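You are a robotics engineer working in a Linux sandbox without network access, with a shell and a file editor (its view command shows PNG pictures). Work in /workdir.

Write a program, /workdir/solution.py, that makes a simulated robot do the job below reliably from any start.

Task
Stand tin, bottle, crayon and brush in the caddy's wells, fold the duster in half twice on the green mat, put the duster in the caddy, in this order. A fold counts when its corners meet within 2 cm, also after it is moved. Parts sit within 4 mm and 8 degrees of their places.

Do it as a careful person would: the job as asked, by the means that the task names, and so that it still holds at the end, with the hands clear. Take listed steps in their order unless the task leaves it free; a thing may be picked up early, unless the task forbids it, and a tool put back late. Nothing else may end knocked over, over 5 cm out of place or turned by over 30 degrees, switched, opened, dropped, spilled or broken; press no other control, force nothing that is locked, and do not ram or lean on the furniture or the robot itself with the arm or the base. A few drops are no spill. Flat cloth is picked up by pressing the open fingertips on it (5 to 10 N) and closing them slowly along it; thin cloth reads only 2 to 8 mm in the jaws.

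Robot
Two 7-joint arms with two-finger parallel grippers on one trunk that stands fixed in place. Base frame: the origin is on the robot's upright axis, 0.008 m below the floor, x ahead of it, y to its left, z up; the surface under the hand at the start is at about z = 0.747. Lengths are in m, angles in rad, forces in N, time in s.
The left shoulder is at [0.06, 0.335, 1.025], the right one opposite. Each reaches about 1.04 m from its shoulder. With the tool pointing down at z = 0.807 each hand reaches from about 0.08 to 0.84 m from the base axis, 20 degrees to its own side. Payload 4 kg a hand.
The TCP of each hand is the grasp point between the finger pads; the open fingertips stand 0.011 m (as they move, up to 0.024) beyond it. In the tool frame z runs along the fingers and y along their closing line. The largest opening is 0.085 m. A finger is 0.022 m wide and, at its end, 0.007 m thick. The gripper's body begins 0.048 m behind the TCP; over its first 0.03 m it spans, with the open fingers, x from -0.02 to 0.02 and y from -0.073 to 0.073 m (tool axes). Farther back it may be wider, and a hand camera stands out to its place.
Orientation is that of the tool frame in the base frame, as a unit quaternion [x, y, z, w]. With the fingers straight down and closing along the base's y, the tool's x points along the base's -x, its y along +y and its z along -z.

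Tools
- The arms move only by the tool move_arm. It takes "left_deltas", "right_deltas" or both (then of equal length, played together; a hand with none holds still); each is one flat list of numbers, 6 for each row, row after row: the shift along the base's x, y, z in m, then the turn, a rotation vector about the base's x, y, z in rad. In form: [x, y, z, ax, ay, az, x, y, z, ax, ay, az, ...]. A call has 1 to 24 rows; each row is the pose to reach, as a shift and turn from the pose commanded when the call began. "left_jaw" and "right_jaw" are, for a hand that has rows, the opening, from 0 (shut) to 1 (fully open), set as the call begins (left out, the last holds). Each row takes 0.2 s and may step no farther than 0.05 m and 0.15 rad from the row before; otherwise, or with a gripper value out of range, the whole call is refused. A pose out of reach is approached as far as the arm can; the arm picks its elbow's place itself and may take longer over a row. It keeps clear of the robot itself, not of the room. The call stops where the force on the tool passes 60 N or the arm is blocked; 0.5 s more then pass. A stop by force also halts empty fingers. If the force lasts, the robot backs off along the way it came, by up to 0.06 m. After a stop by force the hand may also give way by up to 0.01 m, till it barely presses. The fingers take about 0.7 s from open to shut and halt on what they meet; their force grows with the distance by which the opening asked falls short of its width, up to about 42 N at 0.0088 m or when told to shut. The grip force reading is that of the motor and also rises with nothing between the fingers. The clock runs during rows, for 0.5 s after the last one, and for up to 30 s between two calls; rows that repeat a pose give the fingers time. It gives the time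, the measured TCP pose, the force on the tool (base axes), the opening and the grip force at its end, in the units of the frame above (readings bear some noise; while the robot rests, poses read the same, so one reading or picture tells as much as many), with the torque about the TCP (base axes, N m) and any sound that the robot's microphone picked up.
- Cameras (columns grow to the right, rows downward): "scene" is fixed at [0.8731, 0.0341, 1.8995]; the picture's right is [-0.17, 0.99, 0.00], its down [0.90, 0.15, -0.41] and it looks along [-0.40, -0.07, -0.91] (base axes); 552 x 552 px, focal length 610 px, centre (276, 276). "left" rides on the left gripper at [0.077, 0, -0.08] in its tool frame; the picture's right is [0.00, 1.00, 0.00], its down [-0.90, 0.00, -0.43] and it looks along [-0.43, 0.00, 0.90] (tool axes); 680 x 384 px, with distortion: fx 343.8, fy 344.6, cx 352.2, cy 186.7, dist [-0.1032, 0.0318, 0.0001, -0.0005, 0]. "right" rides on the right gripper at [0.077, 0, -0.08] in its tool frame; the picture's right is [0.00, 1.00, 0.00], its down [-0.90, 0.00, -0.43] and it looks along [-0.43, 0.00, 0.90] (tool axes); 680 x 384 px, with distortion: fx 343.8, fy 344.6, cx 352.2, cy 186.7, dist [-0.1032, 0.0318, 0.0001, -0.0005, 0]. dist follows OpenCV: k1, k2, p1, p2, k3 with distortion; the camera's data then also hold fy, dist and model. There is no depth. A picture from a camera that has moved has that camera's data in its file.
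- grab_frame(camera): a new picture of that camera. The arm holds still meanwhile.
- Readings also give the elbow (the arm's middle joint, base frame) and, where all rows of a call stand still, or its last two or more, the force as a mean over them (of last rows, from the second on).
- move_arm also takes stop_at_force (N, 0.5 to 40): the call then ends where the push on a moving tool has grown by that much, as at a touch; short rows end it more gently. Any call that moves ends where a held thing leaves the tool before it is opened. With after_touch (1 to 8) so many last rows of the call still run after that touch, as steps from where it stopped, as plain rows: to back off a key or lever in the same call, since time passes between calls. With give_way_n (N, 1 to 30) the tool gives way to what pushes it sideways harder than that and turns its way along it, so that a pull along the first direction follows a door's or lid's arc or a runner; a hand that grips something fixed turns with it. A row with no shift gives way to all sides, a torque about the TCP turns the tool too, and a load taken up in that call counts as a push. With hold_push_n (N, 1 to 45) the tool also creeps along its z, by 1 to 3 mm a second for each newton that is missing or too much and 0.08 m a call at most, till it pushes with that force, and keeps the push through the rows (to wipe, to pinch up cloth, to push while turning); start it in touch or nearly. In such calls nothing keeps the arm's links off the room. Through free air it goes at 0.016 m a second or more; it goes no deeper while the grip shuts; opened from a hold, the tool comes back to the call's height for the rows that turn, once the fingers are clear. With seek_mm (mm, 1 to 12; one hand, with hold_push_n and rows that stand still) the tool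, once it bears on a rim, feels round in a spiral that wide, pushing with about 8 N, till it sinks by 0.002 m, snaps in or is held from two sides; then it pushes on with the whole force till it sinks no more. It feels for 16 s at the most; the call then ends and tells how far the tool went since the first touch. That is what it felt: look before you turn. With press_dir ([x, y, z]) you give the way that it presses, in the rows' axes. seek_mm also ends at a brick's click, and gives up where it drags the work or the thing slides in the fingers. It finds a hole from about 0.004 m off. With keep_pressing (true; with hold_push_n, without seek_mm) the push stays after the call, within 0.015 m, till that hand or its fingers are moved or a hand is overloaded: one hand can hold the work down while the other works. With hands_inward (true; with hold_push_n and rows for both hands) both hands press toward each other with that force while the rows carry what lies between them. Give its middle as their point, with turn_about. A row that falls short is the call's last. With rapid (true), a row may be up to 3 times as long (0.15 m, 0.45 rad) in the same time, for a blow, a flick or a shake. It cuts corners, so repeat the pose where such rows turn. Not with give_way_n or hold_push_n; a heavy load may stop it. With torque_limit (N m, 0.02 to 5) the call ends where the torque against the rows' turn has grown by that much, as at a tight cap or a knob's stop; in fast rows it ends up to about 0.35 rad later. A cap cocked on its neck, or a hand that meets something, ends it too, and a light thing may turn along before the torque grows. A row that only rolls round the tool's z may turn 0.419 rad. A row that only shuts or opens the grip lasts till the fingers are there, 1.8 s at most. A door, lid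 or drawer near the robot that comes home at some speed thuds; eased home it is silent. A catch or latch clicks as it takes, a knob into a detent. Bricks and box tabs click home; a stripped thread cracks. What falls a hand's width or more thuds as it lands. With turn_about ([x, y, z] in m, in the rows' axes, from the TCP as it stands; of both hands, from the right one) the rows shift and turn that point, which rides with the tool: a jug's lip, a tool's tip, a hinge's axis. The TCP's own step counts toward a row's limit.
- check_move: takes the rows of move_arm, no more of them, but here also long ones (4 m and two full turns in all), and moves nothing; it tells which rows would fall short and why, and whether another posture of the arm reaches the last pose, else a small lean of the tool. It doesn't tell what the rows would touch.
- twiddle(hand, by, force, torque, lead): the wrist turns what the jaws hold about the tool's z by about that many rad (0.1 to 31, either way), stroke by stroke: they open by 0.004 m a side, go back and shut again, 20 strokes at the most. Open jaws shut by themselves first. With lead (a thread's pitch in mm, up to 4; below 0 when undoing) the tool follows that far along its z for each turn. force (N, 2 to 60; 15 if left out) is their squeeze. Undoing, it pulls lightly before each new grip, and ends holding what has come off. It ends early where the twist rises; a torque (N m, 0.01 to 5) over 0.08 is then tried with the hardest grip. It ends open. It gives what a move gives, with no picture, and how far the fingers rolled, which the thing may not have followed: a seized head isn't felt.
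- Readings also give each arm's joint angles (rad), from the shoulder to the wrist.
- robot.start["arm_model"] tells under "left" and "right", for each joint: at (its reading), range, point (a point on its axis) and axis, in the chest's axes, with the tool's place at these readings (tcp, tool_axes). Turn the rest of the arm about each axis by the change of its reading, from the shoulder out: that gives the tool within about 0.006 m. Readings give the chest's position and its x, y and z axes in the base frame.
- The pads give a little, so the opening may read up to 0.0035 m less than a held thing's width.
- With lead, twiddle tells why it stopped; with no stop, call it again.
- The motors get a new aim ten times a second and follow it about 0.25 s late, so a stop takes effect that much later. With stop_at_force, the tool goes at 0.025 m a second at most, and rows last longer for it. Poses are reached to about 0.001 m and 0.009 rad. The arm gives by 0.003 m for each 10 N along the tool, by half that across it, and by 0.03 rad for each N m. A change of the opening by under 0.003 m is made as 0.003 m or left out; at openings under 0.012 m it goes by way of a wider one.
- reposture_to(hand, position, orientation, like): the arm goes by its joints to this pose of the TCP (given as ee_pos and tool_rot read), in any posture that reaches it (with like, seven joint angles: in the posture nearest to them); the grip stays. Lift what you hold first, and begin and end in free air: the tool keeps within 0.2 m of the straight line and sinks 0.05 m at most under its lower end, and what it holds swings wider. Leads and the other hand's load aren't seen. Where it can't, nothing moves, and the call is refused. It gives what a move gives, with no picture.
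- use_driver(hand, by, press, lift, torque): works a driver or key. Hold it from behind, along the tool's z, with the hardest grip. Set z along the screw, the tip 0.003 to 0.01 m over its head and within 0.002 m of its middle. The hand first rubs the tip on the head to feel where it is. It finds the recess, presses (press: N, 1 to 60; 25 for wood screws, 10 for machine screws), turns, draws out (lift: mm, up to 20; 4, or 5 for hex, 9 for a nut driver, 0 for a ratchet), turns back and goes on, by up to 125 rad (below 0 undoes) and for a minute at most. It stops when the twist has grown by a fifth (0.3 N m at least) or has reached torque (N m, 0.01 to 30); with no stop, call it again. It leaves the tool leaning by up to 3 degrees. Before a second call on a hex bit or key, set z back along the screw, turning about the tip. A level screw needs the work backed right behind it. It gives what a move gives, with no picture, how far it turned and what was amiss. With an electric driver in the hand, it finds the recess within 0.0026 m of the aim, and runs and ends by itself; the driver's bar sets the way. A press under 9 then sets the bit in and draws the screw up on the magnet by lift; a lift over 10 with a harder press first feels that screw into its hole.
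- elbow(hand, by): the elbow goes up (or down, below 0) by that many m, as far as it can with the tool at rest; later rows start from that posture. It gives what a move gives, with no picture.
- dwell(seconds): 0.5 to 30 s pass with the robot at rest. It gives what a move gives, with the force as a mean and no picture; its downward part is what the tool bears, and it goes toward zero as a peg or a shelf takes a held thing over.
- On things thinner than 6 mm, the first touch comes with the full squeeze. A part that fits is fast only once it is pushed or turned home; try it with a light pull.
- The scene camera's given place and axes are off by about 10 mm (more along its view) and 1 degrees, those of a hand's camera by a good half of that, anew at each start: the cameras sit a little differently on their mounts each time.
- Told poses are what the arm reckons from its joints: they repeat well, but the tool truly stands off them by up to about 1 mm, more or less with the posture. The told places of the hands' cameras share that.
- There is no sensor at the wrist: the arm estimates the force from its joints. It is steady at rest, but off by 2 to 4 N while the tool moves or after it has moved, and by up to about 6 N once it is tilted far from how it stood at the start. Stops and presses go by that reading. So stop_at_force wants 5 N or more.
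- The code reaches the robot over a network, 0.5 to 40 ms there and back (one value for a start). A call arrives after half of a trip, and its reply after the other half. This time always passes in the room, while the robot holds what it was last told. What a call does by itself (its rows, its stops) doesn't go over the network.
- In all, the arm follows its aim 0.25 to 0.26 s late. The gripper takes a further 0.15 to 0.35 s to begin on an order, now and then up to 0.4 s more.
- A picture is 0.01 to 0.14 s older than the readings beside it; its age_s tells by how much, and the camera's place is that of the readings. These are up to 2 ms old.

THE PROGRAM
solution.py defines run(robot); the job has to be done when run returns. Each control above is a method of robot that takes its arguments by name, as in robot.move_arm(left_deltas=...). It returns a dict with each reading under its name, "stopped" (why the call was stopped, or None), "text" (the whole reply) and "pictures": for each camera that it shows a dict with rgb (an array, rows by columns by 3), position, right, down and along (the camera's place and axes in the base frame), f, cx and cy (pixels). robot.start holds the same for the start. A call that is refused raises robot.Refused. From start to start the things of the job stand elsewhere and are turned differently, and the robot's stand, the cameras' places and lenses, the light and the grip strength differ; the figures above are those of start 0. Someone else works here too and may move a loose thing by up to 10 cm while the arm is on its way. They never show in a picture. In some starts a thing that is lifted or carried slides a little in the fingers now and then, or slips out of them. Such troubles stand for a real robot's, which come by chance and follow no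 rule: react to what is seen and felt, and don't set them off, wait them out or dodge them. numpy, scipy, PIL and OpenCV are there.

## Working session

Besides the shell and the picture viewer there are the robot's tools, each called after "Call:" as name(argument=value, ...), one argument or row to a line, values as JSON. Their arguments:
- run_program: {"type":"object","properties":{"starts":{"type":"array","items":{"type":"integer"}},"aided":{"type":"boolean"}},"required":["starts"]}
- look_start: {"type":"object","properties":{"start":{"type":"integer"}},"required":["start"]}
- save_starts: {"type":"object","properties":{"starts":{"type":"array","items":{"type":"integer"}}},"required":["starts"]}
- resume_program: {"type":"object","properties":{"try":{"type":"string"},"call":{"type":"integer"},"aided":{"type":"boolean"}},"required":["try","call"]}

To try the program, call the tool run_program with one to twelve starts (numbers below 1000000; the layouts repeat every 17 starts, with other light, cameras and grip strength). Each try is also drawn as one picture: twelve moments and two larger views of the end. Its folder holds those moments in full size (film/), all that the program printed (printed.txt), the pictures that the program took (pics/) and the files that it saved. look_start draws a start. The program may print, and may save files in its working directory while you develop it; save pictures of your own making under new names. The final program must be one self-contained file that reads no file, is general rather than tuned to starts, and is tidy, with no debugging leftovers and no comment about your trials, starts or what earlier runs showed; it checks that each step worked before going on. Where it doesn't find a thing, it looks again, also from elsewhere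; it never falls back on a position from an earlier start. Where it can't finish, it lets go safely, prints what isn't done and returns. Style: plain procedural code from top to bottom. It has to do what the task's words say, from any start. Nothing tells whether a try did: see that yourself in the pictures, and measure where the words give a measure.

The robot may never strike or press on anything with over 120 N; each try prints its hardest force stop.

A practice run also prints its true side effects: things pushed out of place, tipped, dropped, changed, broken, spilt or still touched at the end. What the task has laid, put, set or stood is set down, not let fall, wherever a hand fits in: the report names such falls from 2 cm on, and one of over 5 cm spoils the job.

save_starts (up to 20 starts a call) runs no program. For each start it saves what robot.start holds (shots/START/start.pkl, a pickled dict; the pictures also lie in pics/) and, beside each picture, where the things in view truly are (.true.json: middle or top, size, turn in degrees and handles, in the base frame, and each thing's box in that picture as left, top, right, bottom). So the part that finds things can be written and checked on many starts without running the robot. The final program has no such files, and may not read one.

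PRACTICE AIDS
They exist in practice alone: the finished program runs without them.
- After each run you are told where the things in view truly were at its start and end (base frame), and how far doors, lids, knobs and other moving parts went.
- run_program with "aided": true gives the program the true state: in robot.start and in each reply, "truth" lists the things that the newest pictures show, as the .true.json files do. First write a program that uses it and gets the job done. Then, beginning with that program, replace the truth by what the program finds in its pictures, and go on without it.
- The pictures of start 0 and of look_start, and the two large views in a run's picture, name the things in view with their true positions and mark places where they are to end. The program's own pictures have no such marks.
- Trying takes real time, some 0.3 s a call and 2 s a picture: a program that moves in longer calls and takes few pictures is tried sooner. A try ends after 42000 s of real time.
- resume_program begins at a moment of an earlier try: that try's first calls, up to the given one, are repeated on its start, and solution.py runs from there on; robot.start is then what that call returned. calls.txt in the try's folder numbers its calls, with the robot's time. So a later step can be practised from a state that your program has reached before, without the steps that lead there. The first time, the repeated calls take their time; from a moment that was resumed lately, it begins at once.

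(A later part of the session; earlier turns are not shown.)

```bash
cd /workdir; cat dev/d_stand.py; cat dev/y26.py; cat dev/raw.py
```

```text
# ---------------------------------------------------------------- getting to know the bench

def look_from(hand, target, distance, aside=0.0, lean=0.0):
    """A picture of the target, with the camera turned `aside` from the arm's own direction."""
    travel(hand, *viewpoint(hand, target, distance, bearing(target - SHOULDER[hand]) + aside, lean), JAW)
    return look(hand)


def survey(hand, round_=0):
    """Pictures from high up that together show the mat; each round looks from other places."""
    park(other_hand(hand))
    places = placed(S["mat"], [[-0.14 + 0.07 * (round_ % 2), y, 0] for y in (0.15, -0.12)])
    return [look_from(hand, place, 0.46, S["mat"][2] - bearing(place - SHOULDER[hand]) + 0.4 * round_, 0.3) for place in places]


def locate_caddy(views):
    """Find the caddy in these pictures or in new ones, and then in one from right above it."""
    for round_ in range(3):
        rough = rough_caddy(views)
        for _ in range(2):
            if rough is not None:
                view = look_from("right", at_height(rough, CADDY_TOP), 0.38, 0.5 * round_, 0.3)
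                frame = find_caddy(view)
                if frame is not None:
                    S["caddy"] = frame
                    return view
                rough = rough_caddy([view])
        views = survey("right", round_)
    raise RuntimeError("the caddy was not found")


def feel_table():
    """The mat's height from a light touch on the tray's floor, or None."""
    park("left")
    spot = placed(S["caddy"], TRAY + (TRAY_FLOOR + tip_reach(0) + 0.012) * UP)
    spot -= 0.05 * heading(bearing(spot - SHOULDER["right"]))
    travel("right", spot, reaching("right", spot + 0.1 * UP, tool_axes(0.0)), 0.0)
    touched = not shift("right", -0.024 * UP, speed=0.012, stop_at_force=6)
    height = tool_pose("right")[0][2] - tip_reach(0) + 0.0005 - TRAY_FLOOR
    return height if touched and abs(height - S["table"]) < 0.008 else None


def learn_bench():
    """Find mat, caddy and things, and work out how the cameras sit on the hands."""
    move(jaws={hand: JAW for hand in HANDS}, wait=2,
         **{hand: [(np.array([0.56, -0.23 * SENSE[hand], 1.16]), tool_axes(0, 0.45))] for hand in HANDS})
    overview = [look(hand) for hand in HANDS]
    wider = [look("scene")] if find_mat(overview) is None else []
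    S["mat"] = find_mat(overview + wider)
    if S["mat"] is None:
        raise RuntimeError("the green mat was not found")
    for round_ in range(3):
        park("left")
        views = [locate_caddy(overview)]
        views += [look_from("right", placed(S["caddy"], [0, y, CADDY_TOP]), 0.25, aside + 0.2 * round_)
                  for y, aside in ((0.09, -1.6), (-0.03, -0.2), (0.09, 1.1), (0.05, 2.3))]
        park("right")
        views += [look_from("left", at_height(S["caddy"], CADDY_TOP), 0.33, aside + 0.2 * round_) for aside in (1.3, 0, -1.6)]
        frame = calibrate(views, S["caddy"])
        if frame is not None:
            break
        S["mount"] = {camera: np.zeros(6) for camera in S["mount"]}
        S["table"] = TABLE_GUESS
    else:
        raise RuntimeError("the cameras could not be checked against the caddy")
    S["caddy"] = frame
    print('cal0', S["caddy"].round(4), round(S["table"], 4))  # DBG
    frame = calibrate(views, frame, feel_table())
    S["caddy"] = S["caddy"] if frame is None else frame
    near_edge = look_from("right", placed(S["mat"], [-MAT_HALF[0], 0, 0]), 0.42)
    S["mat"] = find_mat(overview + wider + [near_edge])
    print('cal', S["caddy"].round(4), round(S["table"], 4), S["mat"].round(3), find_mat(overview).round(3), tr('caddy'))  # DBG
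    views = overview + survey("right")
    for name, thing in THINGS.items():
        S["poses"][name] = next(iter(likely_places(views[1:], thing, "standing")), None)
    note_duster(views)


def note_duster(views):
    """Remember where the duster lies, so that the fingers keep off it."""
    grid = level_grid(S["mat"], 0.55, 0.004, 0.008)
    patch = largest_patch(ndimage.binary_opening((colour_map(views, "yellow", grid)[0] > 0.7) & on_mat(grid, 0.0), np.ones((2, 2))))
    heights = np.minimum(ndimage.distance_transform_edt(patch) * 0.006, 0.05)
    S["heap"] = (grid + heights[..., None] * UP)[::2, ::2][patch[::2, ::2]]


# ---------------------------------------------------------------- standing the things in their wells

def well_place(name, height):
    return placed(S["caddy"], [THINGS[name]["well"], WELL_ROW, height])


def way_home(name):
    """The level step from where the thing's foot was last known to be to its well."""
    return (well_place(name, 0) - S["poses"][name][0]) * [1, 1, 0]


def obstacles(name):
    """Points on the other things, the caddy and the duster."""
    points = [body(THINGS[other], pose) for other, pose in S["poses"].items() if other != name and pose is not None]
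    caddy = [outline(*(CADDY_HALF - inset), 0, z, 0.008)[0] for inset, z in ((0, 0.01), (0, CADDY_TOP - 0.002), (0.006, CADDY_TOP - 0.002))]
    caddy += [[[x, y, CADDY_TOP - 0.002] for x in np.linspace(-0.11, 0.11, 23) for y in (0.078, 0.1, 0.125)]]
    return np.vstack(points + [placed(S["caddy"], np.vstack(caddy)), S["heap"]])


def clearance(place, axes, width, points):
    """How far the gripper and its camera stay from these points."""
    tip, inner = tip_reach(width), width / 2
    own = (points - place) @ axes
    own[:, 1] = np.abs(own[:, 1])
    boxes = np.array([[[-0.011, inner - 0.008, tip - 0.016], [0.011, inner + 0.010, tip]],
                      [[-0.012, inner - 0.008, tip - 0.036], [0.012, inner + 0.018, tip - 0.016]],
                      [[-0.02, 0.0, -0.08], [0.02, max(inner + 0.034, 0.062), tip - 0.05]],
                      [[-0.02, inner, tip - 0.05], [0.02, inner + 0.034, tip - 0.036]],
                      [[-0.047, 0.0, -0.3], [0.047, 0.064, -0.07]],
                      [[0.04, 0.0, -0.18], [0.11, 0.04, -0.068]]])[:, :, None]
    return np.linalg.norm(np.maximum(np.maximum(boxes[:, 0] - own, own - boxes[:, 1]), 0), axis=-1).min()


def grips(thing, pose, lean):
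    """The tool poses with this lean that hold the thing by two opposite sides, as (place, axes, width)."""
    top, radius = thing["profile"][-1][0], max(row[1] for row in thing["profile"])
    upright = abs(pose[1][2, 2]) > 0.7
    if any(thing["core"]):
        yaws = bearing(pose[1][:, 0]) + np.pi / 2 * np.array([0, 1, 2, 3] if upright else [1, 3])
    else:
        yaws = np.arange(24) * np.pi / 12 if upright else bearing(pose[1][:, 2]) + np.array([0, np.pi])
    for yaw in yaws:
        axes = tool_axes(yaw, lean)
        width = 2 * (radius + np.abs(axes[:, 1] @ pose[1])[:2] @ thing["core"])
        dip = 0.011 * abs(np.sin(lean))
        if top > 0.04:
            spot, beyond = pose[0] + 0.039 * pose[1][:, 2], 0.010
        else:
            spot, beyond = pose[0] + (0.0205 + dip * upright) * pose[1][:, 2], 0.0045
        lowest = body(thing, pose)[:, 2].min() + 0.0015
        spot[2] += max(0, lowest - (spot[2] - beyond * np.cos(lean) - dip))
        if abs(axes[:, 1] @ pose[1][:, 2]) < 0.16:
            yield spot + (beyond - tip_reach(width)) * axes[:, 2], axes, width


def merit(hand, place, axes, width, points):
    """How good a tool pose is for taking or leaving a thing; below 0 it can't be used."""
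    if not (in_reach(hand, place, axes) and in_reach(hand, place + 0.09 * UP, axes)):
        return -1.0
    room = min(clearance(place - back * axes[:, 2], axes, width, points) for back in (0, 0.02, 0.05))
    twist = abs(arm_angles(hand, place, axes)[3])
    return 1 + min(room, 0.012) / 0.004 - 0.03 * twist ** 2 - 0.6 * (twist > 2.4)


def plan_carry(hand, name, pose, goal, tip, yaws):
    """The best way to take the thing and leave its lowest middle at the goal, tipped by `tip` and turned to one of `yaws`.

    One that only leans is set upright. Gives (merit, tool pose that takes it, width, tool pose that leaves it), or None."""
    thing, points, best = THINGS[name], obstacles(name), None
    for lean in ((0, 0.15, 0.3, 0.45, 0.6) if tip == 0 else (-0.4, -0.55)):
        for place, axes, width in grips(thing, pose, lean):
            righting = np.arctan2(np.cross(pose[1][:, 2], UP) @ axes[:, 1], pose[1][2, 2]) * (pose[1][2, 2] > 0.7)
            taking = merit(hand, place, axes, width + 0.02, points) - max(abs(lean), abs(lean + righting))
            tipped = turn((tip or righting) * axes[:, 1])
            up = (tipped @ pose[1])[2]
            righted = up[2] >= pose[1][2, 2] + 0.9 and abs(up[0]) * thing["core"][0] < 0.01
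            if taking < 0 or best and taking + 4 < best[0] or tip and not righted:
                continue
            for yaw in yaws:
                spin = turn([0, 0, yaw - bearing((tipped @ pose[1])[:, 0])]) @ tipped
                hanging = (body(thing, pose) - place) @ spin.T
                end = goal - np.r_[(spin @ (middle_of(thing, pose) - place))[:2], hanging[:, 2].min()]
                leaving = merit(hand, end, spin @ axes, width + 0.012, points[points[:, 2] > goal[2] + 0.014])
                if leaving > 0 and (best is None or taking + leaving > best[0]):
                    best = (taking + leaving, (place, axes), width, (end, spin @ axes))
    return best


def free_places(name, near):
    """Places on the mat in both hands' reach with room round them, the nearest first."""
    places = level_grid([0.48, 0.0], 0.2, 0.04, 0).reshape(-1, 3)
    places = places[on_mat(places, 0.06) & (ground(places) == 0)]
    room = np.linalg.norm((places[:, None] - obstacles(name))[..., :2], axis=-1).min(1)
    return places[np.argsort(0.1 * np.linalg.norm(places - near, axis=1) - np.minimum(room, 0.10))]


def plan_step(name, pose):
    """The next carry that brings the thing nearer to standing in its well, as (hand, plan, whether it ends in the well); or None."""
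    all_round = np.arange(24) * np.pi / 12
    top_inward = [yaw for yaw in np.arange(-2, 3) * 0.25 - np.pi / 2 if abs(yaw - bearing(pose[1][:, 0])) > 0.4]
    if pose[1][2, 2] > 0.7:
        yaws = S["caddy"][2] + np.pi / 2 + (np.array([0, np.pi]) if any(THINGS[name]["core"]) else all_round)
        for hand in HANDS[::-1]:
            plan = plan_carry(hand, name, pose, well_place(name, WELL_FLOOR), 0.0, yaws)
            if plan:
                return hand, plan, True
    places = free_places(name, pose[0])
    for tip, yaws in ((np.pi / 2, all_round), (0.0, top_inward), (0.0, all_round)):
        for goals in (places[:2], places[2:12]):
            plans = [(hand, plan_carry(hand, name, pose, goal, tip, yaws), False) for hand in HANDS for goal in goals]
            if any(each[1] for each in plans):
                return max((each for each in plans if each[1]), key=lambda each: each[1][0])
    return None


def look_at_thing(name, near, aside=-1.1):
    """A close picture of this place; the tin is seen more from the side, as its two ends look alike."""
    hand = "right" if np.linalg.norm((near - SHOULDER["right"])[:2]) < 0.85 else "left"
    park(other_hand(hand))
    past = 0.06 * (name == "tin") * heading(bearing(near - SHOULDER[hand]) + aside)
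    return look_from(hand, at_height(near + past, 0.03), 0.22, aside)


def locate_thing(name):
    """The thing's pose from a close look; where it is not as last seen, search the whole mat for it."""
    thing, last = THINGS[name], S["poses"][name]
    if last is not None:
        view = look_at_thing(name, middle_of(thing, last))
        pose = spot_thing(view, thing, middle_of(thing, last))
        if pose:
            return pose
    for round_ in range(3):
        views = survey(HANDS[round_ != 1], round_)
        note_duster(views)
        for how in ("standing", "fallen"):
            for guess in likely_places(views, thing, how):
                near = middle_of(thing, guess)
                view = look_at_thing(name, near, (-1.1, 1.1, 0.0)[round_])
                pose = spot_thing(view, thing, near)
                if pose:
                    return pose
    raise RuntimeError(f"the {name} was not found")


def take_thing(hand, name, grip, width, sure):
    """Close the fingers on the thing; unless its place is `sure`, only if it still shows there from close by."""
    thing, (place, axes) = THINGS[name], grip
    clear = body(thing, S["poses"][name])[:, 2].max() + 0.04 - place[2]
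    if not travel(hand, place - clear / -axes[2, 2] * axes[:, 2], axes, width + 0.02):
        return False
    for final in (False, True):
        rating, pose = rate_thing(look(hand), thing, S["poses"][name])
        off = pose[0] - S["poses"][name][0]
        print('   take', round(rating, 2), (off * 1000).round(1), (1000 * (middle_of(thing, pose) - tr(name, 'centre'))).round(1))  # DBG
        if rating > 0.15 and np.linalg.norm(off) < 0.005:
            S["poses"][name], place = pose, place + off
        elif not sure:
            return False
        if not final and not go(hand, place, axes, speed=0.025, stop_at_force=10, wait=1):
            return False
    set_jaw(hand, width - 0.007)
    return abs(opening(hand) - width) < 0.004


def nudge_thing(name):
    """Press the shut fingertips on a low thing that can't be gripped where it lies, and draw it a little toward free room.

    One that has caught on its well's rim is drawn toward the well."""
    points = body(THINGS[name], S["poses"][name])
    top = np.r_[middle_of(THINGS[name], S["poses"][name])[:2], points[:, 2].max()]
    hand = min(HANDS, key=lambda each: np.linalg.norm(top - SHOULDER[each]))
    gaps, out = (top - obstacles(name)) * [1, 1, 0], bearing(top - SHOULDER[hand])
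    away = unit(np.exp(-np.linalg.norm(gaps, axis=1) / 0.015) @ unit(gaps) - 0.5 * heading(out))
    if np.linalg.norm(way_home(name)) < 0.02:
        away = unit(way_home(name))
    axes = reaching(hand, top + 0.06 * UP, tool_axes(out + wrap(bearing(away) - out, np.pi)))
    park(other_hand(hand))
    if np.ptp(points[:, 2]) < 0.055 and travel(hand, *holding_at(top + 0.04 * UP, axes), 0.0):
        for start in (top, top + 0.011 * away):
            go(hand, *holding_at(start + 0.012 * UP, axes), speed=0.05, wait=1)
            if not shift(hand, -0.02 * UP, speed=0.012, stop_at_force=6):
                shift(hand, 0.017 * away, speed=0.015, wait=2, **dict(PRESS, hold_push_n=5))
            say('   nudged %s' % away.round(2), hand)  # DBG
            shift(hand, 0.012 * UP, speed=0.03)


def in_hand(hand, held):
    """The pose of a thing that lies at `held` in the tool's frame."""
    place, axes = tool_pose(hand)
    return place + axes @ held[0], axes @ held[1]


def in_tool(hand, pose):
    place, axes = tool_pose(hand)
    return (pose[0] - place) @ axes, axes.T @ pose[1]


def seen_in_hand(view, hand, thing, held):
    """Where the thing shows in the fingers, which let it slide down and turn a little between them; None if it doesn't."""
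    (foot, axes), across = in_hand(hand, held), tool_pose(hand)[1][:, 1]
    level = unit(np.cross(UP, across))
    frame = np.column_stack([level, across, np.cross(level, across)])
    pivot, fits = tool_pose(hand)[0], []
    for swing in (0.0, -0.15, 0.15, -0.3, 0.3, -0.45, 0.45, -0.6, 0.6):
        for slide in (0.0, -0.004, 0.004, 0.008, 0.012, 0.016, 0.02, 0.024):
            guess = pivot + turn(swing * across) @ (foot + slide * frame[:, 2] - pivot), turn(swing * across) @ axes
            loose = np.array([0.0005 + abs(swing) / 200, 0.0003, 0.002, 0.004, 0.02 + abs(swing) / 10, 0.015])
            pose, share = fit_thing(view, thing, guess, loose, frame, (6, 3, 2.5))
            fits.append((share - 2 * abs(slide) - 0.2 * abs(swing) - 0.5 * np.linalg.norm(pose[1][:, 2] - guess[1][:, 2]), pose))
            if share > 0.92:
                break
        if not swing and max(fit[0] for fit in fits) > 0.7:
            break
    share, pose = max(fits, key=lambda fit: fit[0])
    print('   in hand', round(share, 2), len(fits), (1000 * (in_tool(hand, pose)[0] - held[0])).round(1), np.degrees(Rotation.from_matrix(in_tool(hand, pose)[1] @ held[1].T).as_rotvec()).round(1))  # DBG
    return in_tool(hand, pose) if share > 0.5 else None


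def lower_thing(hand, held, height):
    """Lower the held thing till it bears, and give the height of its foot then."""
    shift(hand, (S["table"] + height - 0.004 - in_hand(hand, held)[0][2]) * UP, speed=0.012, stop_at_force=6)
    return in_hand(hand, held)[0][2] - S["table"]


def insert_thing(hand, name, held, width, first_sight):
    """Line the held thing up with its well and lower it in. Tells whether it went down to the well's floor."""
    thing = THINGS[name]
    for attempt in range(4):
        view = look(hand)
        frame, share = fit_caddy(view, S["caddy"], 8)
        print('   caddy', round(share, 2), (1000 * (frame - S["caddy"])).round(1))  # DBG
        sight = seen_in_hand(view, hand, thing, held)
        if share < 0.4 or abs(opening(hand) - width) > 0.004:
            return False
        S["caddy"] = frame
        if sight and (first_sight is None or np.linalg.norm(body(thing, sight) - body(thing, first_sight), axis=1).max() > 0.0012):
            held = first_sight = sight
        foot, axes = in_hand(hand, held)
        print('   held err', (1000 * (middle_of(thing, (foot, axes)) - tr(name, 'centre'))).round(1), 'tilt', np.degrees(np.arccos(min(1, axes[2, 2]))).round(1), tr(name, 'tilt'))  # DBG
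        spin = turn(np.cross(axes[:, 2], UP))
        if any(thing["core"]):
            spin = turn([0, 0, wrap(frame[2] + np.pi / 2 - bearing((spin @ axes)[:, 0]), np.pi)]) @ spin
        axes = spin @ tool_pose(hand)[1]
        settle(hand, well_place(name, CADDY_TOP + 0.003) - axes @ held[0], axes)
        height = lower_thing(hand, held, WELL_FLOOR)
        print('   lowered', round(height, 4))  # DBG
        if height > CADDY_TOP + 0.002:
            foot, axes = in_hand(hand, held)
            held, height = in_tool(hand, (at_height(foot, CADDY_TOP), axes)), CADDY_TOP
        elif height > WELL_FLOOR + 0.005 and attempt > 0:
            shift(hand, 0.0, wait=5, hold_push_n=6, seek_mm=3 + attempt, press_dir=[0, 0, -1])
            height = in_hand(hand, held)[0][2] - S["table"]
            say('   seek %.4f' % height, hand)  # DBG
        if height < WELL_FLOOR + 0.005:
            return True
        shift(hand, (CADDY_TOP + 0.006 - height) * UP, speed=0.05, wait=1)
    return False


def passing_height(thing, held, width, mark, points):
    """The least height of the TCP at which the hand and the held thing pass over these points at a waymark."""
    place, axes = pose_at(mark)
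    camera = [[0.11, y, -0.068] for y in (-0.04, 0.04)]
    hull = np.vstack([body(thing, held), camera] + finger_parts(width)) @ axes.T
    gaps = np.linalg.norm((points - place)[:, :2], axis=1)[:, None] - np.linalg.norm(hull[:, :2], axis=1)
    return 0.021 + (points[:, 2:] - hull[:, 2])[gaps < 0.018].max(initial=S["table"] - hull[:, 2].min())


def carry_thing(hand, name, held, end, above):
    """Carry the held thing to `above` over the tool pose `end`, by a low way that bends round what is tall."""
    points = obstacles(name)
    first, last = waymarks(hand, [end])
    parts = np.linspace(0, 1, 3 + int(max(np.linalg.norm((last - first)[:3]) / 0.016, np.linalg.norm((last - first)[3:]) / 0.1)))
    side = np.r_[heading(bearing(last - first) + np.pi / 2), np.zeros(4)]
    ways = [first + np.outer(parts, last - first) + np.outer(np.sin(np.pi * parts), bow * side) for bow in (0, -0.05, 0.05, -0.1, 0.1)]
    costs = []
    for way in ways:
        needed = np.array([passing_height(THINGS[name], held, opening(hand), mark, points) for mark in way])
        needed[[0, -1]] = np.maximum(needed[[0, -1]], [first[2] + 0.01, last[2] + above])
        way[:, 2] = (needed - 0.6 * np.linalg.norm(way[:, None, :2] - way[:, :2], axis=-1)).max(1)
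        length = np.linalg.norm(np.diff(way[:, :3], axis=0), axis=1).sum()
        usable = on_mat(way[:, :3], 0.04).all() and all(in_reach(hand, *pose_at(mark)) for mark in way)
        costs.append(length * (way[:, 2].mean() - min(first[2], last[2])) + (not usable) * (1 + (way is not ways[0])))
    way = ways[np.argmin(costs)]
    return move(speed=0.12, wait=1, **{hand: [pose_at(mark) for mark in way]})


def let_go(hand, width):
    """Open the fingers a little and draw them back."""
    set_jaw(hand, width + 0.012, wait=3)
    shift(hand, -0.055 * tool_pose(hand)[1][:, 2] + 0.01 * UP, speed=0.1)


def check_caddy(target, aside=-0.6):
    """A close picture of this place on the caddy (in its own frame), which is looked for anew if it has moved."""
    park("left")
    for _ in range(3):
        view = look_from("right", placed(S["caddy"], target), 0.26, aside)
        frame, share = fit_caddy(view, S["caddy"], 14)
        if share > 0.55:
            S["caddy"] = frame
            return view
        locate_caddy([view])
    raise RuntimeError("the caddy was lost from sight")


def is_seated(view, name):
    """Whether the picture shows the thing standing on the floor of its well."""
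    thing = dict(THINGS[name], sunk=CADDY_TOP - WELL_FLOOR)
    home = (well_place(name, WELL_FLOOR), turn([0, 0, S["caddy"][2] + np.pi / 2]))
    pose, share = fit_thing(view, thing, home, np.array([0.001, 0.001, 0.0003, 0.01, 0.01, 0.02]), reaches=(4, 2.5, 2.5))
    score = likeness(view, thing, pose[0][None], pose[1])[0][0]
    top = pose[0] + (shape(thing)[0][-1][0] * [0.6, 0.6, 1]) @ pose[1].T
    coloured = sample(colours(view)[thing["profile"][-1][2]], project(view, top)).mean()
    print('   seated?', name, round(share, 2), round(score, 2), round(coloured, 2), (1000 * (pose[0] - home[0])).round(1), tr(name))  # DBG
    seated = share + 0.4 * coloured > 1.12 and score > 0.07 and np.linalg.norm(pose[0] - home[0]) < 0.0045 and pose[1][2, 2] > np.cos(0.14)
    if seated:
        S["poses"][name] = pose
    return seated


def stands_in_well(name):
    return any(is_seated(check_caddy([THINGS[name]["well"] / 2, WELL_ROW - 0.02, CADDY_TOP], aside), name) for aside in (-0.6, 0.8))


def feels_seated(name):
    """Whether a light touch finds the thing's top as low as it is when the thing stands on its well's floor."""
    well, top = well_place(name, 0), WELL_FLOOR + THINGS[name]["profile"][-1][0]
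    place, axes = reaching_pose("right", well, top, tool_axes(bearing(well - SHOULDER["right"])))
    if not travel("right", place + 0.03 * UP, axes, 0.0):
        return False
    touched = not go("right", place - 0.007 * UP, axes, speed=0.012, stop_at_force=6)
    print('   seated by touch', touched, mm(tool_pose("right")[0][2] - place[2]))  # DBG
    return touched and tool_pose("right")[0][2] < place[2] + 0.0025


def bring_thing(hand, name, width, end, to_well):
    """Take the gripped thing to the tool pose `end`, or into its well there, and let go; failing that, put it on a free place.

    Tells whether it went down to the well's floor."""
    thing, pose = THINGS[name], S["poses"][name]
    grip, held = tool_pose(hand), in_tool(hand, pose)
    squared = turn(np.cross(held[1][:, 2], unit(held[1][:, 2] * [1, 0, 1]))) @ held[1]
    held = (middle_of(thing, held) * [1, 0, 1] - middle_of(thing, (0, squared)), squared)
    sight = seen_in_hand(look(hand), hand, thing, held)
    arrived = carry_thing(hand, name, held, end, CADDY_TOP - WELL_FLOOR + 0.021)
    done = arrived and to_well and insert_thing(hand, name, held, width, sight)
    if not done and opening(hand) > width - 0.005:
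        if to_well or not arrived:
            spare = free_places(name, grip[0])[0] - np.r_[middle_of(thing, pose)[:2], body(thing, pose)[:, 2].min()]
            end = (grip[0] + spare, grip[1])
            carry_thing(hand, name, held, end, 0.015)
        go(hand, end[0] + 0.02 * UP, end[1], speed=0.08)
        shift(hand, -0.026 * UP, speed=0.012, stop_at_force=6)
    S["poses"][name] = in_hand(hand, held)
    let_go(hand, width)
    return done


def stand_thing(name):
    """Stand one thing in its well; one that has fallen is first stood up on the mat."""
    thing, missed_at = THINGS[name], []
    for _ in range(20):
        pose = S["poses"][name] = locate_thing(name)
        step, sent, done = plan_step(name, pose), False, False
        if step is None:
            nudge_thing(name)
        else:
            hand, (_, grip, width, end), to_well = step
            print(name, S["now"]["time"], hand, to_well, 'merit', round(_, 2), 'lean', np.linalg.norm(split_turn(grip[1])[1]).round(2), 'yaws', round(split_turn(grip[1])[0], 2), round(split_turn(end[1])[0], 2))  # DBG
            park(other_hand(hand))
            sure = any(np.linalg.norm(middle_of(thing, pose) - place) < 0.006 for place in missed_at)
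            if take_thing(hand, name, grip, width, sure):
                sent, done = to_well, bring_thing(hand, name, width, end, to_well)
            else:
                missed_at.append(middle_of(thing, pose))
                let_go(hand, width + 0.008)
                if clearance(*grip, width + 0.02, obstacles(name)) < 0.006:
                    nudge_thing(name)
        if (sent or np.linalg.norm(way_home(name)) < 0.03) and stands_in_well(name) and (done or feels_seated(name)):
            return
    raise RuntimeError(f"the {name} would not go into its well")


# ---------------------------------------------------------------- the job

def give_up():
    """Lower what the hands still hold till it bears, and let go of it."""
    for hand in HANDS:
        if ONE_LAYER < opening(hand) < 0.06:
            shift(hand, min(S["table"] + 0.01 - fingertips(hand)[2], 0) * UP, stop_at_force=6)
            let_go(hand, opening(hand))


def run(robot):
    S.clear()
    S.update(robot=robot, now=robot.start, table=TABLE_GUESS, poses={}, gains={})
    S["mount"] = {camera: np.zeros(6) for camera in HANDS + ("scene",)}
    S.update(limit=2300, redo=2000, n=turn_number())  # DBG
    to_do = [f"stand the {name} in its well" for name in THINGS] + ["fold the duster twice and put it in the caddy"]
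    try:
        learn_bench()
        for name in THINGS:
            stand_thing(name)
            to_do.pop(0)
        print("STOOD", S["now"]["time"])
        to_do.pop(0)
    except Exception as trouble:
        import traceback; traceback.print_exc(file=LOG); traceback.print_exc()  # DBG
        print("Stopped:", trouble)
        give_up()
    for hand in HANDS:
        park(hand)
    for step in to_do:
        print("Not done:", step)
    save()  # DBG


_insert = insert_thing
DONE = ["bottle", "crayon"] * 2
def insert_thing(hand, name, held, width, first_sight):
    if S['now']['time'] > 520: raise RuntimeError('limit')
    if DONE.count(name) > 1 or abs(opening(hand) - width) > 0.004: return _insert(hand, name, held, width, first_sight)
    DONE.append(name)
    rng = np.random.default_rng(int(S['now']['time'] * 1000) + int(abs(S['caddy'][0]) * 1e6))
    off = rng.uniform(0.0015, {'tin': .016, 'bottle': .008, 'crayon': .005, 'brush': .011}[name]) * heading(rng.uniform(0, 6.28))
    axes = tool_pose(hand)[1]
    settle(hand, well_place(name, CADDY_TOP + 0.003) + off - axes @ held[0], axes)
    lower_thing(hand, held, CADDY_TOP)
    print('ASKEW', name, mm(local([0, 0, S['caddy'][2]], off)))
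    let_go(hand, width); set_jaw(hand, width - 0.007)
    return False
import json
exec(open('/workdir/dev/off2.py').read())
def raw(run,name):
    d=glob.glob('/workdir/runs/%s*/pics/%s*.png'%(run,name))[0]
    v=json.load(open(d[:-4]+'.json')); v={k:(np.array(x) if isinstance(x,list) else x) for k,x in v.items()}
    v['rgb']=cv2.imread(d)[...,::-1].copy(); v['camera']=d[:-4].split('_')[-1]; v['hands']={}
    S.setdefault('mount',{c:np.zeros(6) for c in ('left','right','scene')})
    return v
def crop(v,p,half,n=400):
    c=project(v,np.array(p)); r=int(half*v['f']/np.linalg.norm(p-v['position']))
    return cv2.resize(cv2.getRectSubPix(v['rgb'],(2*r,2*r),(float(c[0]),float(c[1]))),(n,n),interpolation=cv2.INTER_CUBIC)
def sheet(ims,nc):
    ims=list(ims)
    while len(ims)%nc: ims.append(ims[0]*0)
    cv2.imwrite('/workdir/dev/t.png',np.vstack([np.hstack(ims[i:i+nc]) for i in range(0,len(ims),nc)])[...,::-1])
```

```bash
cd /workdir; ls runs | grep ^146; for s in 260 266; do echo == $s; cat runs/146_start$s/printed.txt | cut -c1-200 | head -70; done; grep -n "THINGS" -A12 dev/a_motion.py | head -40; cat dev/off2.py
```

```text
146_start260
146_start261
146_start263
146_start266
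146_start267
146_start269
== 260
Traceback (most recent call last):
  File "solution.py", line 2283, in run
    stand_thing(name)
    ~~~~~~~~~~~^^^^^^
  File "solution.py", line 1300, in stand_thing
    raise RuntimeError(f"the {name} would not go into its well")
RuntimeError: the tin would not go into its well
== 266
Traceback (most recent call last):
  File "solution.py", line 2283, in run
    stand_thing(name)
    ~~~~~~~~~~~^^^^^^
  File "solution.py", line 1300, in stand_thing
    raise RuntimeError(f"the {name} would not go into its well")
RuntimeError: the tin would not go into its well
41:THINGS = {
42-    "tin": dict(well=-0.0797, rim=(0, 0, 0.025), core=(0, 0), profile=[
43-        (0, 0.0231, "metal"), (0.003, 0.0241, "yellow"), (0.0178, 0.0239, "metal"), (0.0285, 0.0238, "metal")]),
44-    "bottle": dict(well=-0.0177, rim=(0, 0, 0.018), core=(0, 0), profile=[
45-        (0, 0.0168, "brown"), (0.0174, 0.0173, "white"), (0.0438, 0.0172, "brown"), (0.052, 0.0166, "brown"),
46-        (0.062, 0.0075, "brown"), (0.066, 0.010, "black"), (0.078, 0.010, "grey")]),
47-    "crayon": dict(well=0.0343, rim=(0, 0, 0.010), core=(0, 0), profile=[
48-        (0, 0.009, "orange"), (0.0169, 0.0093, "white"), (0.0414, 0.0092, "orange"), (0.057, 0.009, "orange"), (0.066, 0.0036, "orange")]),
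49-    "brush": dict(well=0.0903, rim=(0.013, 0.026, 0), core=(0.022, 0.009), profile=[
50-        (0, 0.0006, "black"), (0.015, 0.0006, "tan"), (0.0173, 0.003, "tan"), (0.032, 0.003, "tan")]),
51-}
52-
53-# The robot, its last readings and what has been learnt about the bench in this run.
import pickle,cv2,numpy as np,glob,re,sys
np.set_printoptions(suppress=True,linewidth=200,precision=4)
src=''.join(open(f).read() for f in sorted(glob.glob('/workdir/dev/[a-h]_*.py')))
exec('\n'.join(l for l in src.split('\n') if not l.endswith('# DBG')))
def load(R):
    return pickle.load(open(glob.glob('/workdir/runs/%s*/pics.pkl'%R)[0],'rb'))
def use(p): S.update(p['S']); return p
```

```bash
cd /workdir; cat dev/br.sh; ls runs/146_start260; grep -v "^   cal\|fit_caddy" runs/146_start260/log.txt | cut -c1-190 | sed -n 1,70p; cat dev/x_dbg.py; sed -n 25,40p dev/a_motion.py
```

```text
#!/bin/bash
for d in runs/$1*; do echo "== $d"; grep -E 'spot|ASKEW|merit|seated|STOOD|Stopped|!s|nudged' $d/log.txt | grep -vE 'tilt 0 true 0|(bottle|crayon) .*(merit| 0$)' | head -${2:-45} | python3 -c "
import sys,re
for l in sys.stdin:
    m=re.match(r'\s*(\d+)\s+spot \[([^\]]*)\] \[[^\]]*\](.*)',l)
    if m:
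        r=[float(x) for x in m[2].split()]; print(m[1],'spot %.2f #%d/%d'%(max(r),r.index(max(r)),len(r)),m[3]); continue
    l=re.sub(r' +',' ',l.strip())
    if 'seated' in l: l=re.sub(r'\[.*\] \S+ ','tilt ',l)
    if '!s' in l: l=re.sub(r' F .*\[\'',' ',l)[:110]
    if 'merit' in l: l=l.split(' yaws')[0]
    print(l[:34] if 'nudged' in l else l[:120])
"; done
calls.txt
film
film.png
log.txt
moves.txt
pics
pics.pkl
printed.txt
solution.py
  0 gains left [1.   1.   1.01]
  1 gains right [1. 1. 1.]
 10 cal0 [ 0.6905 -0.3364  4.3902] 0.7441
 11 cal [ 0.6909 -0.3372  4.3979] 0.7406 [ 0.734 -0.128 -0.039] [ 0.734 -0.128 -0.039] [0.691, -0.337, 0.754] -108.0 0
 14    spot [0.79] [ 0.71  -0.089  0.741] err [-1  0 -1] tilt 0 true 0
 14 tin 82.7 right True merit 7.7 lean 0.3 yaws 0.26 0.15
 15    take 0.54 [-0.5 -0.2  0. ] [-1.5 -0.1 -1.2]
 16    take 0.7 [-0.6 -0.1  0. ] [-2.1 -0.2 -1.2]
 17    in hand 0.91 8 [-0.4 -0.3  0.7] [-0.   0.5  0. ]
 17 ASKEW tin [ -11   -5 -741]
 18    seated? tin 1.0 0.94 1.0 [0.9 7.5 3.6] [0.826, -0.291, 0.775] 131.0 21
 19    seated? tin 0.78 0.82 1.0 [ 0.8 -1.5  0. ] [0.826, -0.291, 0.775] 131.0 21
 19    seated by touch True 6
 20    leaning [0.46 0.34 0.46 0.46 0.4  0.03 0.12 0.02]
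 20    spot [0.09 0.11 0.01 0.01 0.01 0.11 0.11 0.11 0.12 0.11 0.11 0.   0.   0.   0.01 0.01 0.01 0.46 0.34 0.46 0.46 0.4 ] [ 0.825 -0.281  0.757] err [-2  5 -5] tilt 26 true 21
 20    nudged [-0.13 -0.99 -0.  ] 136.7 right [0.8173, -0.3042, 0.8127] F [0.0, 0.5, 3.3] w 0.0 gf 22.6 q [-0.1, 1.2, -0.6, 0.7, 0.7, 1.1, 1.2] 
 20    nudged [-0.13 -0.99 -0.  ] 143.3 right [0.8157, -0.316, 0.8086] F [-0.9, 0.1, 4.3] w 0.0 gf 22.2 q [-0.2, 1.2, -0.6, 0.7, 0.6, 1.1, 1.2] 
 21    seated? tin 1.0 0.94 1.0 [1.2 3.9 3.4] [0.826, -0.295, 0.774] 132.0 20
 22    seated? tin 0.95 0.86 1.0 [ 1.6 -1.1  0.4] [0.826, -0.295, 0.774] 132.0 20
 22    seated by touch True 6
 23    leaning [0.43 0.05 0.43 0.48 0.06 0.08 0.02 0.15]
 23    spot [0.17 0.09 0.   0.01 0.01 0.09 0.09 0.09 0.09 0.09 0.09 0.01 0.01 0.   0.01 0.02 0.03 0.43 0.43 0.48] [ 0.821 -0.286  0.762] err [-3  2  1] tilt 30 true 20
 23 tin 161.9 right True merit 6.68 lean 0.6 yaws -1.05 1.11
 24    take 0.08 [ 3.9 -2.   0. ] [-1.3 -0.   0.5]
 25    seated? tin 1.0 0.94 1.0 [1.3 4.  3.5] [0.826, -0.295, 0.774] 132.0 20
 26    seated? tin 0.92 0.81 1.0 [ 1.8 -1.2  0.4] [0.826, -0.295, 0.774] 132.0 20
 26    seated by touch True 6
 27    leaning [0.18 0.1  0.44 0.67 0.44 0.18 0.05 0.13]
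 27    spot [0.19 0.13 0.01 0.01 0.01 0.13 0.13 0.13 0.13 0.13 0.13 0.   0.01 0.   0.01 0.02 0.04 0.44 0.67 0.44] [ 0.821 -0.286  0.765] err [-3  1  3] tilt 33 true 20
 27 tin 184.6 right True merit 6.64 lean 0.6 yaws -1.05 1.17
 28    take 0.06 [2.3 0.2 0.1] [-2.7  1.   3.3]
 29    take 0.02 [ 2.1 -0.8  0. ] [-3.2  0.2  3.3]
 30    in hand 0.77 72 [7.  1.2 0.8] [ 0.3 10.5 -0.5]
 30 ASKEW tin [   3   -8 -741]
 31    seated? tin 0.52 0.45 1.0 [ 0.2 -1.8 -0.1] [0.815, -0.292, 0.776] -106.0 24
 32    seated? tin 0.81 0.98 1.0 [-1.   1.8 -0.1] [0.815, -0.292, 0.776] -106.0 24
 32    seated by touch True 10
 33    leaning [0.39 0.06 0.4  0.51 0.34 0.41 0.46 0.42]
 33    spot [0.1  0.1  0.03 0.01 0.03 0.1  0.1  0.1  0.1  0.1  0.1  0.01 0.01 0.01 0.05 0.06 0.01 0.39 0.4  0.51 0.34 0.41 0.46 0.42] [ 0.814 -0.293  0.774] err [ 1 -8 11] tilt 28 true 24
 33 tin 234.2 right True merit 6.71 lean 0.6 yaws -1.05 -1.05
 34    take 0.01 [0.4 2.2 0. ] [ 2.1 -5.2 10.9]
 35    seated? tin 0.56 0.47 1.0 [ 0.1 -1.8 -0. ] [0.815, -0.292, 0.776] -106.0 24
 36    seated? tin 0.85 0.98 1.0 [-1.   1.5 -0.2] [0.815, -0.292, 0.776] -106.0 24
 36    seated by touch True 10
 37    leaning [0.56 0.32 0.54 0.13 0.14 0.47 0.44 0.43]
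 37    spot [0.11 0.11 0.02 0.02 0.02 0.11 0.11 0.11 0.11 0.11 0.11 0.01 0.01 0.02 0.06 0.06 0.01 0.56 0.54 0.47 0.44 0.43] [ 0.819 -0.288  0.77 ] err [ 2 -2  6] tilt 30 true 24
 37    nudged [ 0.47 -0.88 -0.  ] 265.1 right [0.8136, -0.2964, 0.8222] F [-0.3, -0.3, 1.6] w 0.0 gf 23.0 q [-0.0, 1.2, -0.3, 0.6, 0.3, 1.2, -1.2] 
 37    nudged [ 0.47 -0.88 -0.  ] 269.7 right [0.8185, -0.3061, 0.8217] F [-0.8, -1.0, 1.7] w 0.0 gf 22.1 q [-0.0, 1.2, -0.3, 0.6, 0.3, 1.2, -1.2] 
 38    seated? tin 0.55 0.49 1.0 [ 0.3 -1.7 -0.1] [0.816, -0.293, 0.776] -106.0 24
 39    seated? tin 0.86 0.98 1.0 [-1.   1.3 -0.2] [0.816, -0.293, 0.776] -106.0 24
 39    seated by touch True 10
 40    leaning [0.44 0.23 0.22 0.22 0.55 0.28 0.3  0.31]
 40    spot [0.09 0.12 0.03 0.02 0.01 0.12 0.12 0.12 0.12 0.12 0.12 0.01 0.01 0.01 0.07 0.07 0.02 0.44 0.55] [ 0.813 -0.293  0.772] err [ 0 -6  9] tilt 26 true 23
 40 tin 285.4 right True merit 6.96 lean 0.45 yaws -0.79 1.23
 41    take 0.08 [-1.1  3.   0. ] [ 0.9 -1.4  8.7]
 42    take 0.21 [1.7 4.3 0. ] [ 2.3 -1.2  8.7]
 43    seated? tin 0.58 0.51 1.0 [ 0.4 -1.6 -0.1] [0.816, -0.293, 0.776] -107.0 24
 44    seated? tin 0.82 0.98 1.0 [-0.9  0.9 -0.2] [0.816, -0.293, 0.776] -107.0 24
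 44    seated by touch True 10
 45    leaning [0.4  0.08 0.56 0.   0.04 0.41 0.42 0.05]
 45    spot [0.11 0.13 0.02 0.02 0.03 0.13 0.13 0.13 0.13 0.13 0.13 0.   0.01 0.01 0.06 0.05 0.08 0.4  0.56 0.41 0.42] [ 0.814 -0.294  0.774] err [ 0 -7 11] tilt 28 true 23
 45 tin 312.7 right True merit 6.72 lean 0.6 yaws -1.05 -1.04
 46    take 0.01 [0.9 2.7 0. ] [ 1.3 -4.7 10.7]
 47    take 0.02 [0.4 2.2 0. ] [ 1.4 -4.8 10.7]
 48    seated? tin 0.54 0.47 1.0 [ 0.3 -1.8 -0. ] [0.816, -0.293, 0.776] -107.0 23
 49    seated? tin 0.77 0.99 1.0 [-0.8  0.6 -0.2] [0.816, -0.293, 0.776] -107.0 23
 49    seated by touch True 11
 50    leaning [0.42 0.06 0.04 0.07 0.33 0.45 0.48 0.42]
 50    spot [0.13 0.11 0.02 0.01 0.01 0.11 0.11 0.11 0.11 0.11 0.11 0.   0.01 0.02 0.05 0.09 0.02 0.42 0.45 0.48 0.42] [ 0.814 -0.294  0.772] err [ 0 -7 10] tilt 26 true 23
 50 tin 341.1 right True merit 6.97 lean 0.45 yaws -0.79 1.12


import pickle, time, sys
PICS = []
NAMES = {'tin': 'wax tin', 'bottle': 'oil bottle', 'crayon': 'filler crayon', 'brush': 'buffing brush'}
np.set_printoptions(suppress=True, linewidth=200)
def keep(view, reply):
    f = sys._getframe(2); tags = []
    while f is not None and len(tags) < 3: tags.append(f.f_code.co_name); f = f.f_back
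    PICS.append(dict(view, truth=reply.get('truth'), tag='<'.join(tags), t=S['now']['time'], S={k: (dict(v) if isinstance(v, dict) else v) for k, v in S.items() if k not in ('robot', 'now', 'truth', 'oc')}))
    for t in reply.get('truth') or []:
        S.setdefault('truth', {})[t['name'] + ('' if 'centre' in t else ' top')] = t
def tr(name, key=None):
    t = S.get('truth', {}).get(NAMES.get(name, name))
    if t is None: return np.nan if key else ''
    return np.array(t[key]) if key else ' '.join(str(t[k]) for k in ('centre', 'yaw', 'tilt', 'own_corners', 'lies_open') if k in t)
def save():
    pickle.dump(PICS, open('pics.pkl', 'wb'))
def say(tag, h):
    n = S['now']
    extra = [l for l in n['text'].split('\n') if not l.startswith(('left_', 'right_', 'time', 'chest', 'left joints', 'right joints'))]
    print(tag, n['time'], h, n[h + '_ee_pos'], 'F', n[h + '_ft_force'], 'w', n[h + '_gripper_width'], 'gf', n[h + '_gripper_force'], 'q', np.round(n[h + '_joint angles'], 1).tolist(), [e[:150] for e in extra] or '')
_print = print
LOG = open('log.txt', 'w')
def print(*a):
    _print('%3d' % len(PICS), *a, file=LOG, flush=True)

MOVES = open('moves.txt', 'w')
def trace(paths):
    n = S['now']
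    for h in paths: _print(len(PICS), n['time'], h, n[h + '_ee_pos'], np.round(n[h + '_joint angles'], 1).tolist(), n[h + '_ft_force'], n[h + '_gripper_width'], file=MOVES, flush=True)

def ortho(views, centre, half, n=360):
    g = level_grid(centre, half, 2 * half / n, 0.001)[:n, :n][::-1, ::-1]
    num = den = 0
    for k, v in enumerate(views):
        px = project(v, g); w = (sample(unhidden(v), px) + 1e-3) * sample(np.ones(v['rgb'].shape[:2]), px) * (1 if k == 0 else 1e-2)
        num = num + sample(v['rgb'], px) * w[..., None]; den = den + w[..., None]
    a = np.ascontiguousarray((num / np.maximum(den, 1e-9)).astype(np.uint8))
    return a, lambda p: (int((centre[1] + half - p[1]) / (2 * half) * n - .5), int((centre[0] + half - p[0]) / (2 * half) * n - .5))
def sketch(s, centre, half):
    if half > .3 and len(s['line']): centre = (s['line'].max(0) + s['line'].min(0)) / 2; half = max(.13, np.ptp(s['line'], axis=0).max() / 2 + .03)
    a, px = ortho(s['views'], centre, half)
    for p in s['line'][::2]: cv2.circle(a, px(p), 0, (0, 255, 255))
    for c in s['corners']: cv2.circle(a, px(c['tip']), 3, (255, 0, 0)); cv2.putText(a, '%d' % (100 * c['rating']), px(c['tip']), 0, .45, (255, 255, 255))
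    oc = tr('duster', 'own_corners')
    if np.ndim(oc):
        for p in oc: cv2.drawMarker(a, px(p), (0, 0, 255), cv2.MARKER_CROSS, 7)
        for c in s['corners']:
            if c['rating'] > .08: print('      corner', c['tip'][:2].round(3), 'r %.2f' % c['rating'], np.round(c['info'], 1), 'd %.0f' % (1000 * np.linalg.norm(oc - c['tip'], axis=1).min()))
    print('  duster area %.4f' % s['area'], tr('duster'))
    cv2.putText(a, str(len(PICS)), (3, 14), 0, .5, (255, 255, 255))
    cv2.imwrite('d%03d.png' % len(PICS), a[..., ::-1])
def peek():
    a = look('scene')['rgb']; a = cv2.resize(a[60:500, 80:520], (360, 360), interpolation=cv2.INTER_AREA)
    print('  peek', [opening(h) for h in HANDS], tr('duster'))
    cv2.putText(a, str(len(PICS)), (3, 14), 0, .5, (255, 255, 255)); cv2.imwrite('d%03d.png' % len(PICS), a[..., ::-1])
def resume(robot):
    import glob
    d = min((pickle.load(open(f, 'rb')) for f in glob.glob('/workdir/dev/rp/*.pkl')), key=lambda d: abs(d['t'] - robot.start['time']) / 100 + np.linalg.norm(d['p'] - robot.start['left_ee_pos']))
    S.clear(); S.update(d['S']); S.update(robot=robot, now=robot.start); S.setdefault('grip', {})
def snap(hand, p, half=0.06):
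    v = look(hand); c = project(v, p); r = int(half * v['f'] / np.linalg.norm(p - v['position']))
    a = cv2.getRectSubPix(v['rgb'], (2 * r, 2 * r), (float(c[0]), float(c[1]))); a = cv2.resize(a, (360, 360), interpolation=cv2.INTER_CUBIC)
    cv2.putText(a, str(len(PICS)), (3, 14), 0, .5, (255, 255, 255)); cv2.imwrite('d%03d.png' % len(PICS), a[..., ::-1])
def gaps():
    c = tr('duster', 'own_corners')
    if not np.ndim(c): return ''
    return 'gaps %s z %s' % ([int(1000 * np.linalg.norm(c[i] - c[j])) for i, j in ((0, 1), (2, 3), (1, 2), (3, 0), (0, 2), (1, 3))], (1000 * (c[:, 2] - S['table'])).round())
def mm(a): return np.round(1000 * np.array(a)).astype(int)
def peek():
    v = look('scene'); p = tr('duster', 'centre'); c = project(v, p); r = int(0.22 * v['f'] / np.linalg.norm(p - v['position']))
    a = cv2.getRectSubPix(v['rgb'], (2 * r, 2 * r), (float(c[0]), float(c[1]))); a = cv2.resize(a, (360, 360), interpolation=cv2.INTER_CUBIC)
    print('  peek', [opening(h) for h in HANDS], gaps())
    cv2.putText(a, str(len(PICS)), (3, 14), 0, .5, (255, 255, 255)); cv2.imwrite('d%03d.png' % len(PICS), a[..., ::-1])
def own(out):
    c = tr('duster', 'own_corners')
    return mm(local([*c.mean(0)[:2], bearing(out)], c)).tolist() if np.ndim(c) else ''
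def turn_number():
    import os
    k = len(os.listdir('/workdir/dev/count')); open('/workdir/dev/count/%d' % k, 'w'); return k
def watcher(origin, way):
    frame = [*origin[:2], bearing(way)]
    def oc(tag, hand='scene', half=0.07):
        peek() if hand == 'scene' else snap(hand, fingertips(hand), half)
        c = tr('duster', 'own_corners')
        print('  ', tag, mm(local(frame, c)).tolist() if np.ndim(c) else '', [opening(h) for h in HANDS])
    return oc
def kinks():
    c = tr('duster', 'own_corners')
    if not np.ndim(c): return ''
    d = c[0] - c.mean(0)
    r = min((least_squares(lambda p: (p[:2] + SIDE / 2 ** .5 * np.array([heading(p[2] + sg * k * np.pi / 2)[:2] for k in range(4)]) - c[:, :2]).ravel(), np.r_[c.mean(0)[:2], bearing(d)], loss='cauchy', f_scale=.005) for sg in (1, -1)), key=lambda r: r.cost)
    return ' '.join('%d/%d' % (1000 * e, 1000 * z) for e, z in zip(np.linalg.norm(r.fun.reshape(4, 2), axis=1), c[:, 2] - S['table']))
def peek():
    v = look('scene'); p = tr('duster', 'centre'); p = p if np.ndim(p) else at_height(S['work'], 0); c = project(v, p); r = int(0.25 * v['f'] / np.linalg.norm(p - v['position']))
    a = cv2.getRectSubPix(v['rgb'], (2 * r, 2 * r), (float(c[0]), float(c[1]))); a = cv2.resize(a, (360, 360), interpolation=cv2.INTER_CUBIC)
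    print('  peek', [opening(h) for h in HANDS], gaps())
    cv2.putText(a, str(len(PICS)), (3, 14), 0, .5, (255, 255, 255)); cv2.imwrite('d%03d.png' % len(PICS), a[..., ::-1])
def show(tag, p):
    v = PICS[-1]; a = v['rgb'].copy(); c = tr('duster', 'own_corners')
    if np.ndim(c):
        for q in project(v, c): cv2.drawMarker(a, (int(q[0]), int(q[1])), (0, 0, 255), cv2.MARKER_CROSS, 7)
    if p is not None: cv2.circle(a, tuple(int(x) for x in project(v, p)), 4, (255, 0, 0))
    print('  ', tag, None if p is None else mm(p - S['table'] * UP), '' if p is None or not np.ndim(c) else 'err %s next %d' % (mm(p - c[np.argmin(c[:, 2])]), 1000 * np.diff(np.sort(c[:, 2]))[0]), [opening(h) for h in HANDS])
    a = np.ascontiguousarray(a[:360, 172:532][::(1 if v['down'][2] < 0.5 else -1), ::(1 if v['down'][2] < 0.5 else -1)]); cv2.putText(a, '%d %s' % (len(PICS), tag), (3, 14), 0, .5, (255, 255, 255)); cv2.imwrite('d%03d.png' % len(PICS), a[..., ::-1])
VARS = [dict(pitch=0.75, depth=0.02, gape=0.03, off=0.05), dict(pitch=0.4, depth=0.015, gape=0.04, off=0.05), dict(pitch=0.75, depth=0.01, gape=0.04, off=0.05)]
def fan():
    r = fingertips('right'); v = look('right')
    a = np.ascontiguousarray(v['rgb'][:360, 172:532]); c = tr('duster', 'own_corners')
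    if np.ndim(c):
        for q in project(v, c): cv2.drawMarker(a, (int(q[0]) - 172, int(q[1])), (0, 0, 255), cv2.MARKER_CROSS, 7)
        print('FAN', mm(local([*r[:2], wrist_yaw("right") - np.pi / 2], c)).tolist())
    cv2.putText(a, str(len(PICS)), (3, 14), 0, .5, (255, 255, 255)); cv2.imwrite('d%03d.png' % len(PICS), a[..., ::-1])
    return True
def tilt_of(pose, thing):
    name = [n for n in THINGS if THINGS[n] is thing][0]
    if pose is None: return 'NONE true %s' % tr(name)
    return 'err %s tilt %.0f true %s' % (mm(middle_of(thing, pose) - np.nan_to_num(tr(name, 'centre'))), np.degrees(np.arccos(np.clip(pose[1][2, 2], -1, 1))), tr(name, 'tilt'))
CADDY_TOP, WELL_FLOOR, TRAY_FLOOR = 0.026, 0.012, 0.005
TRAY, TRAY_HALF = np.array([0.0, -0.033, 0.0]), 0.108
WELL_ROW = 0.114

# The duster, and how it is handled.
SIDE = 0.314
ONE_LAYER, TWO_LAYERS, FOUR_LAYERS = 0.0005, 0.0012, 0.0025  # the least that the shut jaws read on it
PINCH = 0.034  # the opening from which a ridge is pinched up
OVERHANG = 0.029  # how far its corners hang over the bench's edge when they are taken there
SCOOP, STOOP, LEVEL = 0.75, 0.9, 1.55  # the tool's lean to get under a hem, to hang one, and to reach across
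HANG, HANGING_YAWS = 0.66, (-1.75, -1.12, -0.5, 0.12, 0.75)  # how high it is hung, and how it is turned to be seen
PRESS = dict(hold_push_n=7, press_dir=[0, 0, -1])
PATIENCE = 7200  # the time on the robot's clock, in s, after which it is not spread again

# well: its place along the caddy's row; rim: that well's outline; core: half the rectangle that the
# profile is swept round; profile: (height, radius, colour of the band that begins there), from the foot up.
```

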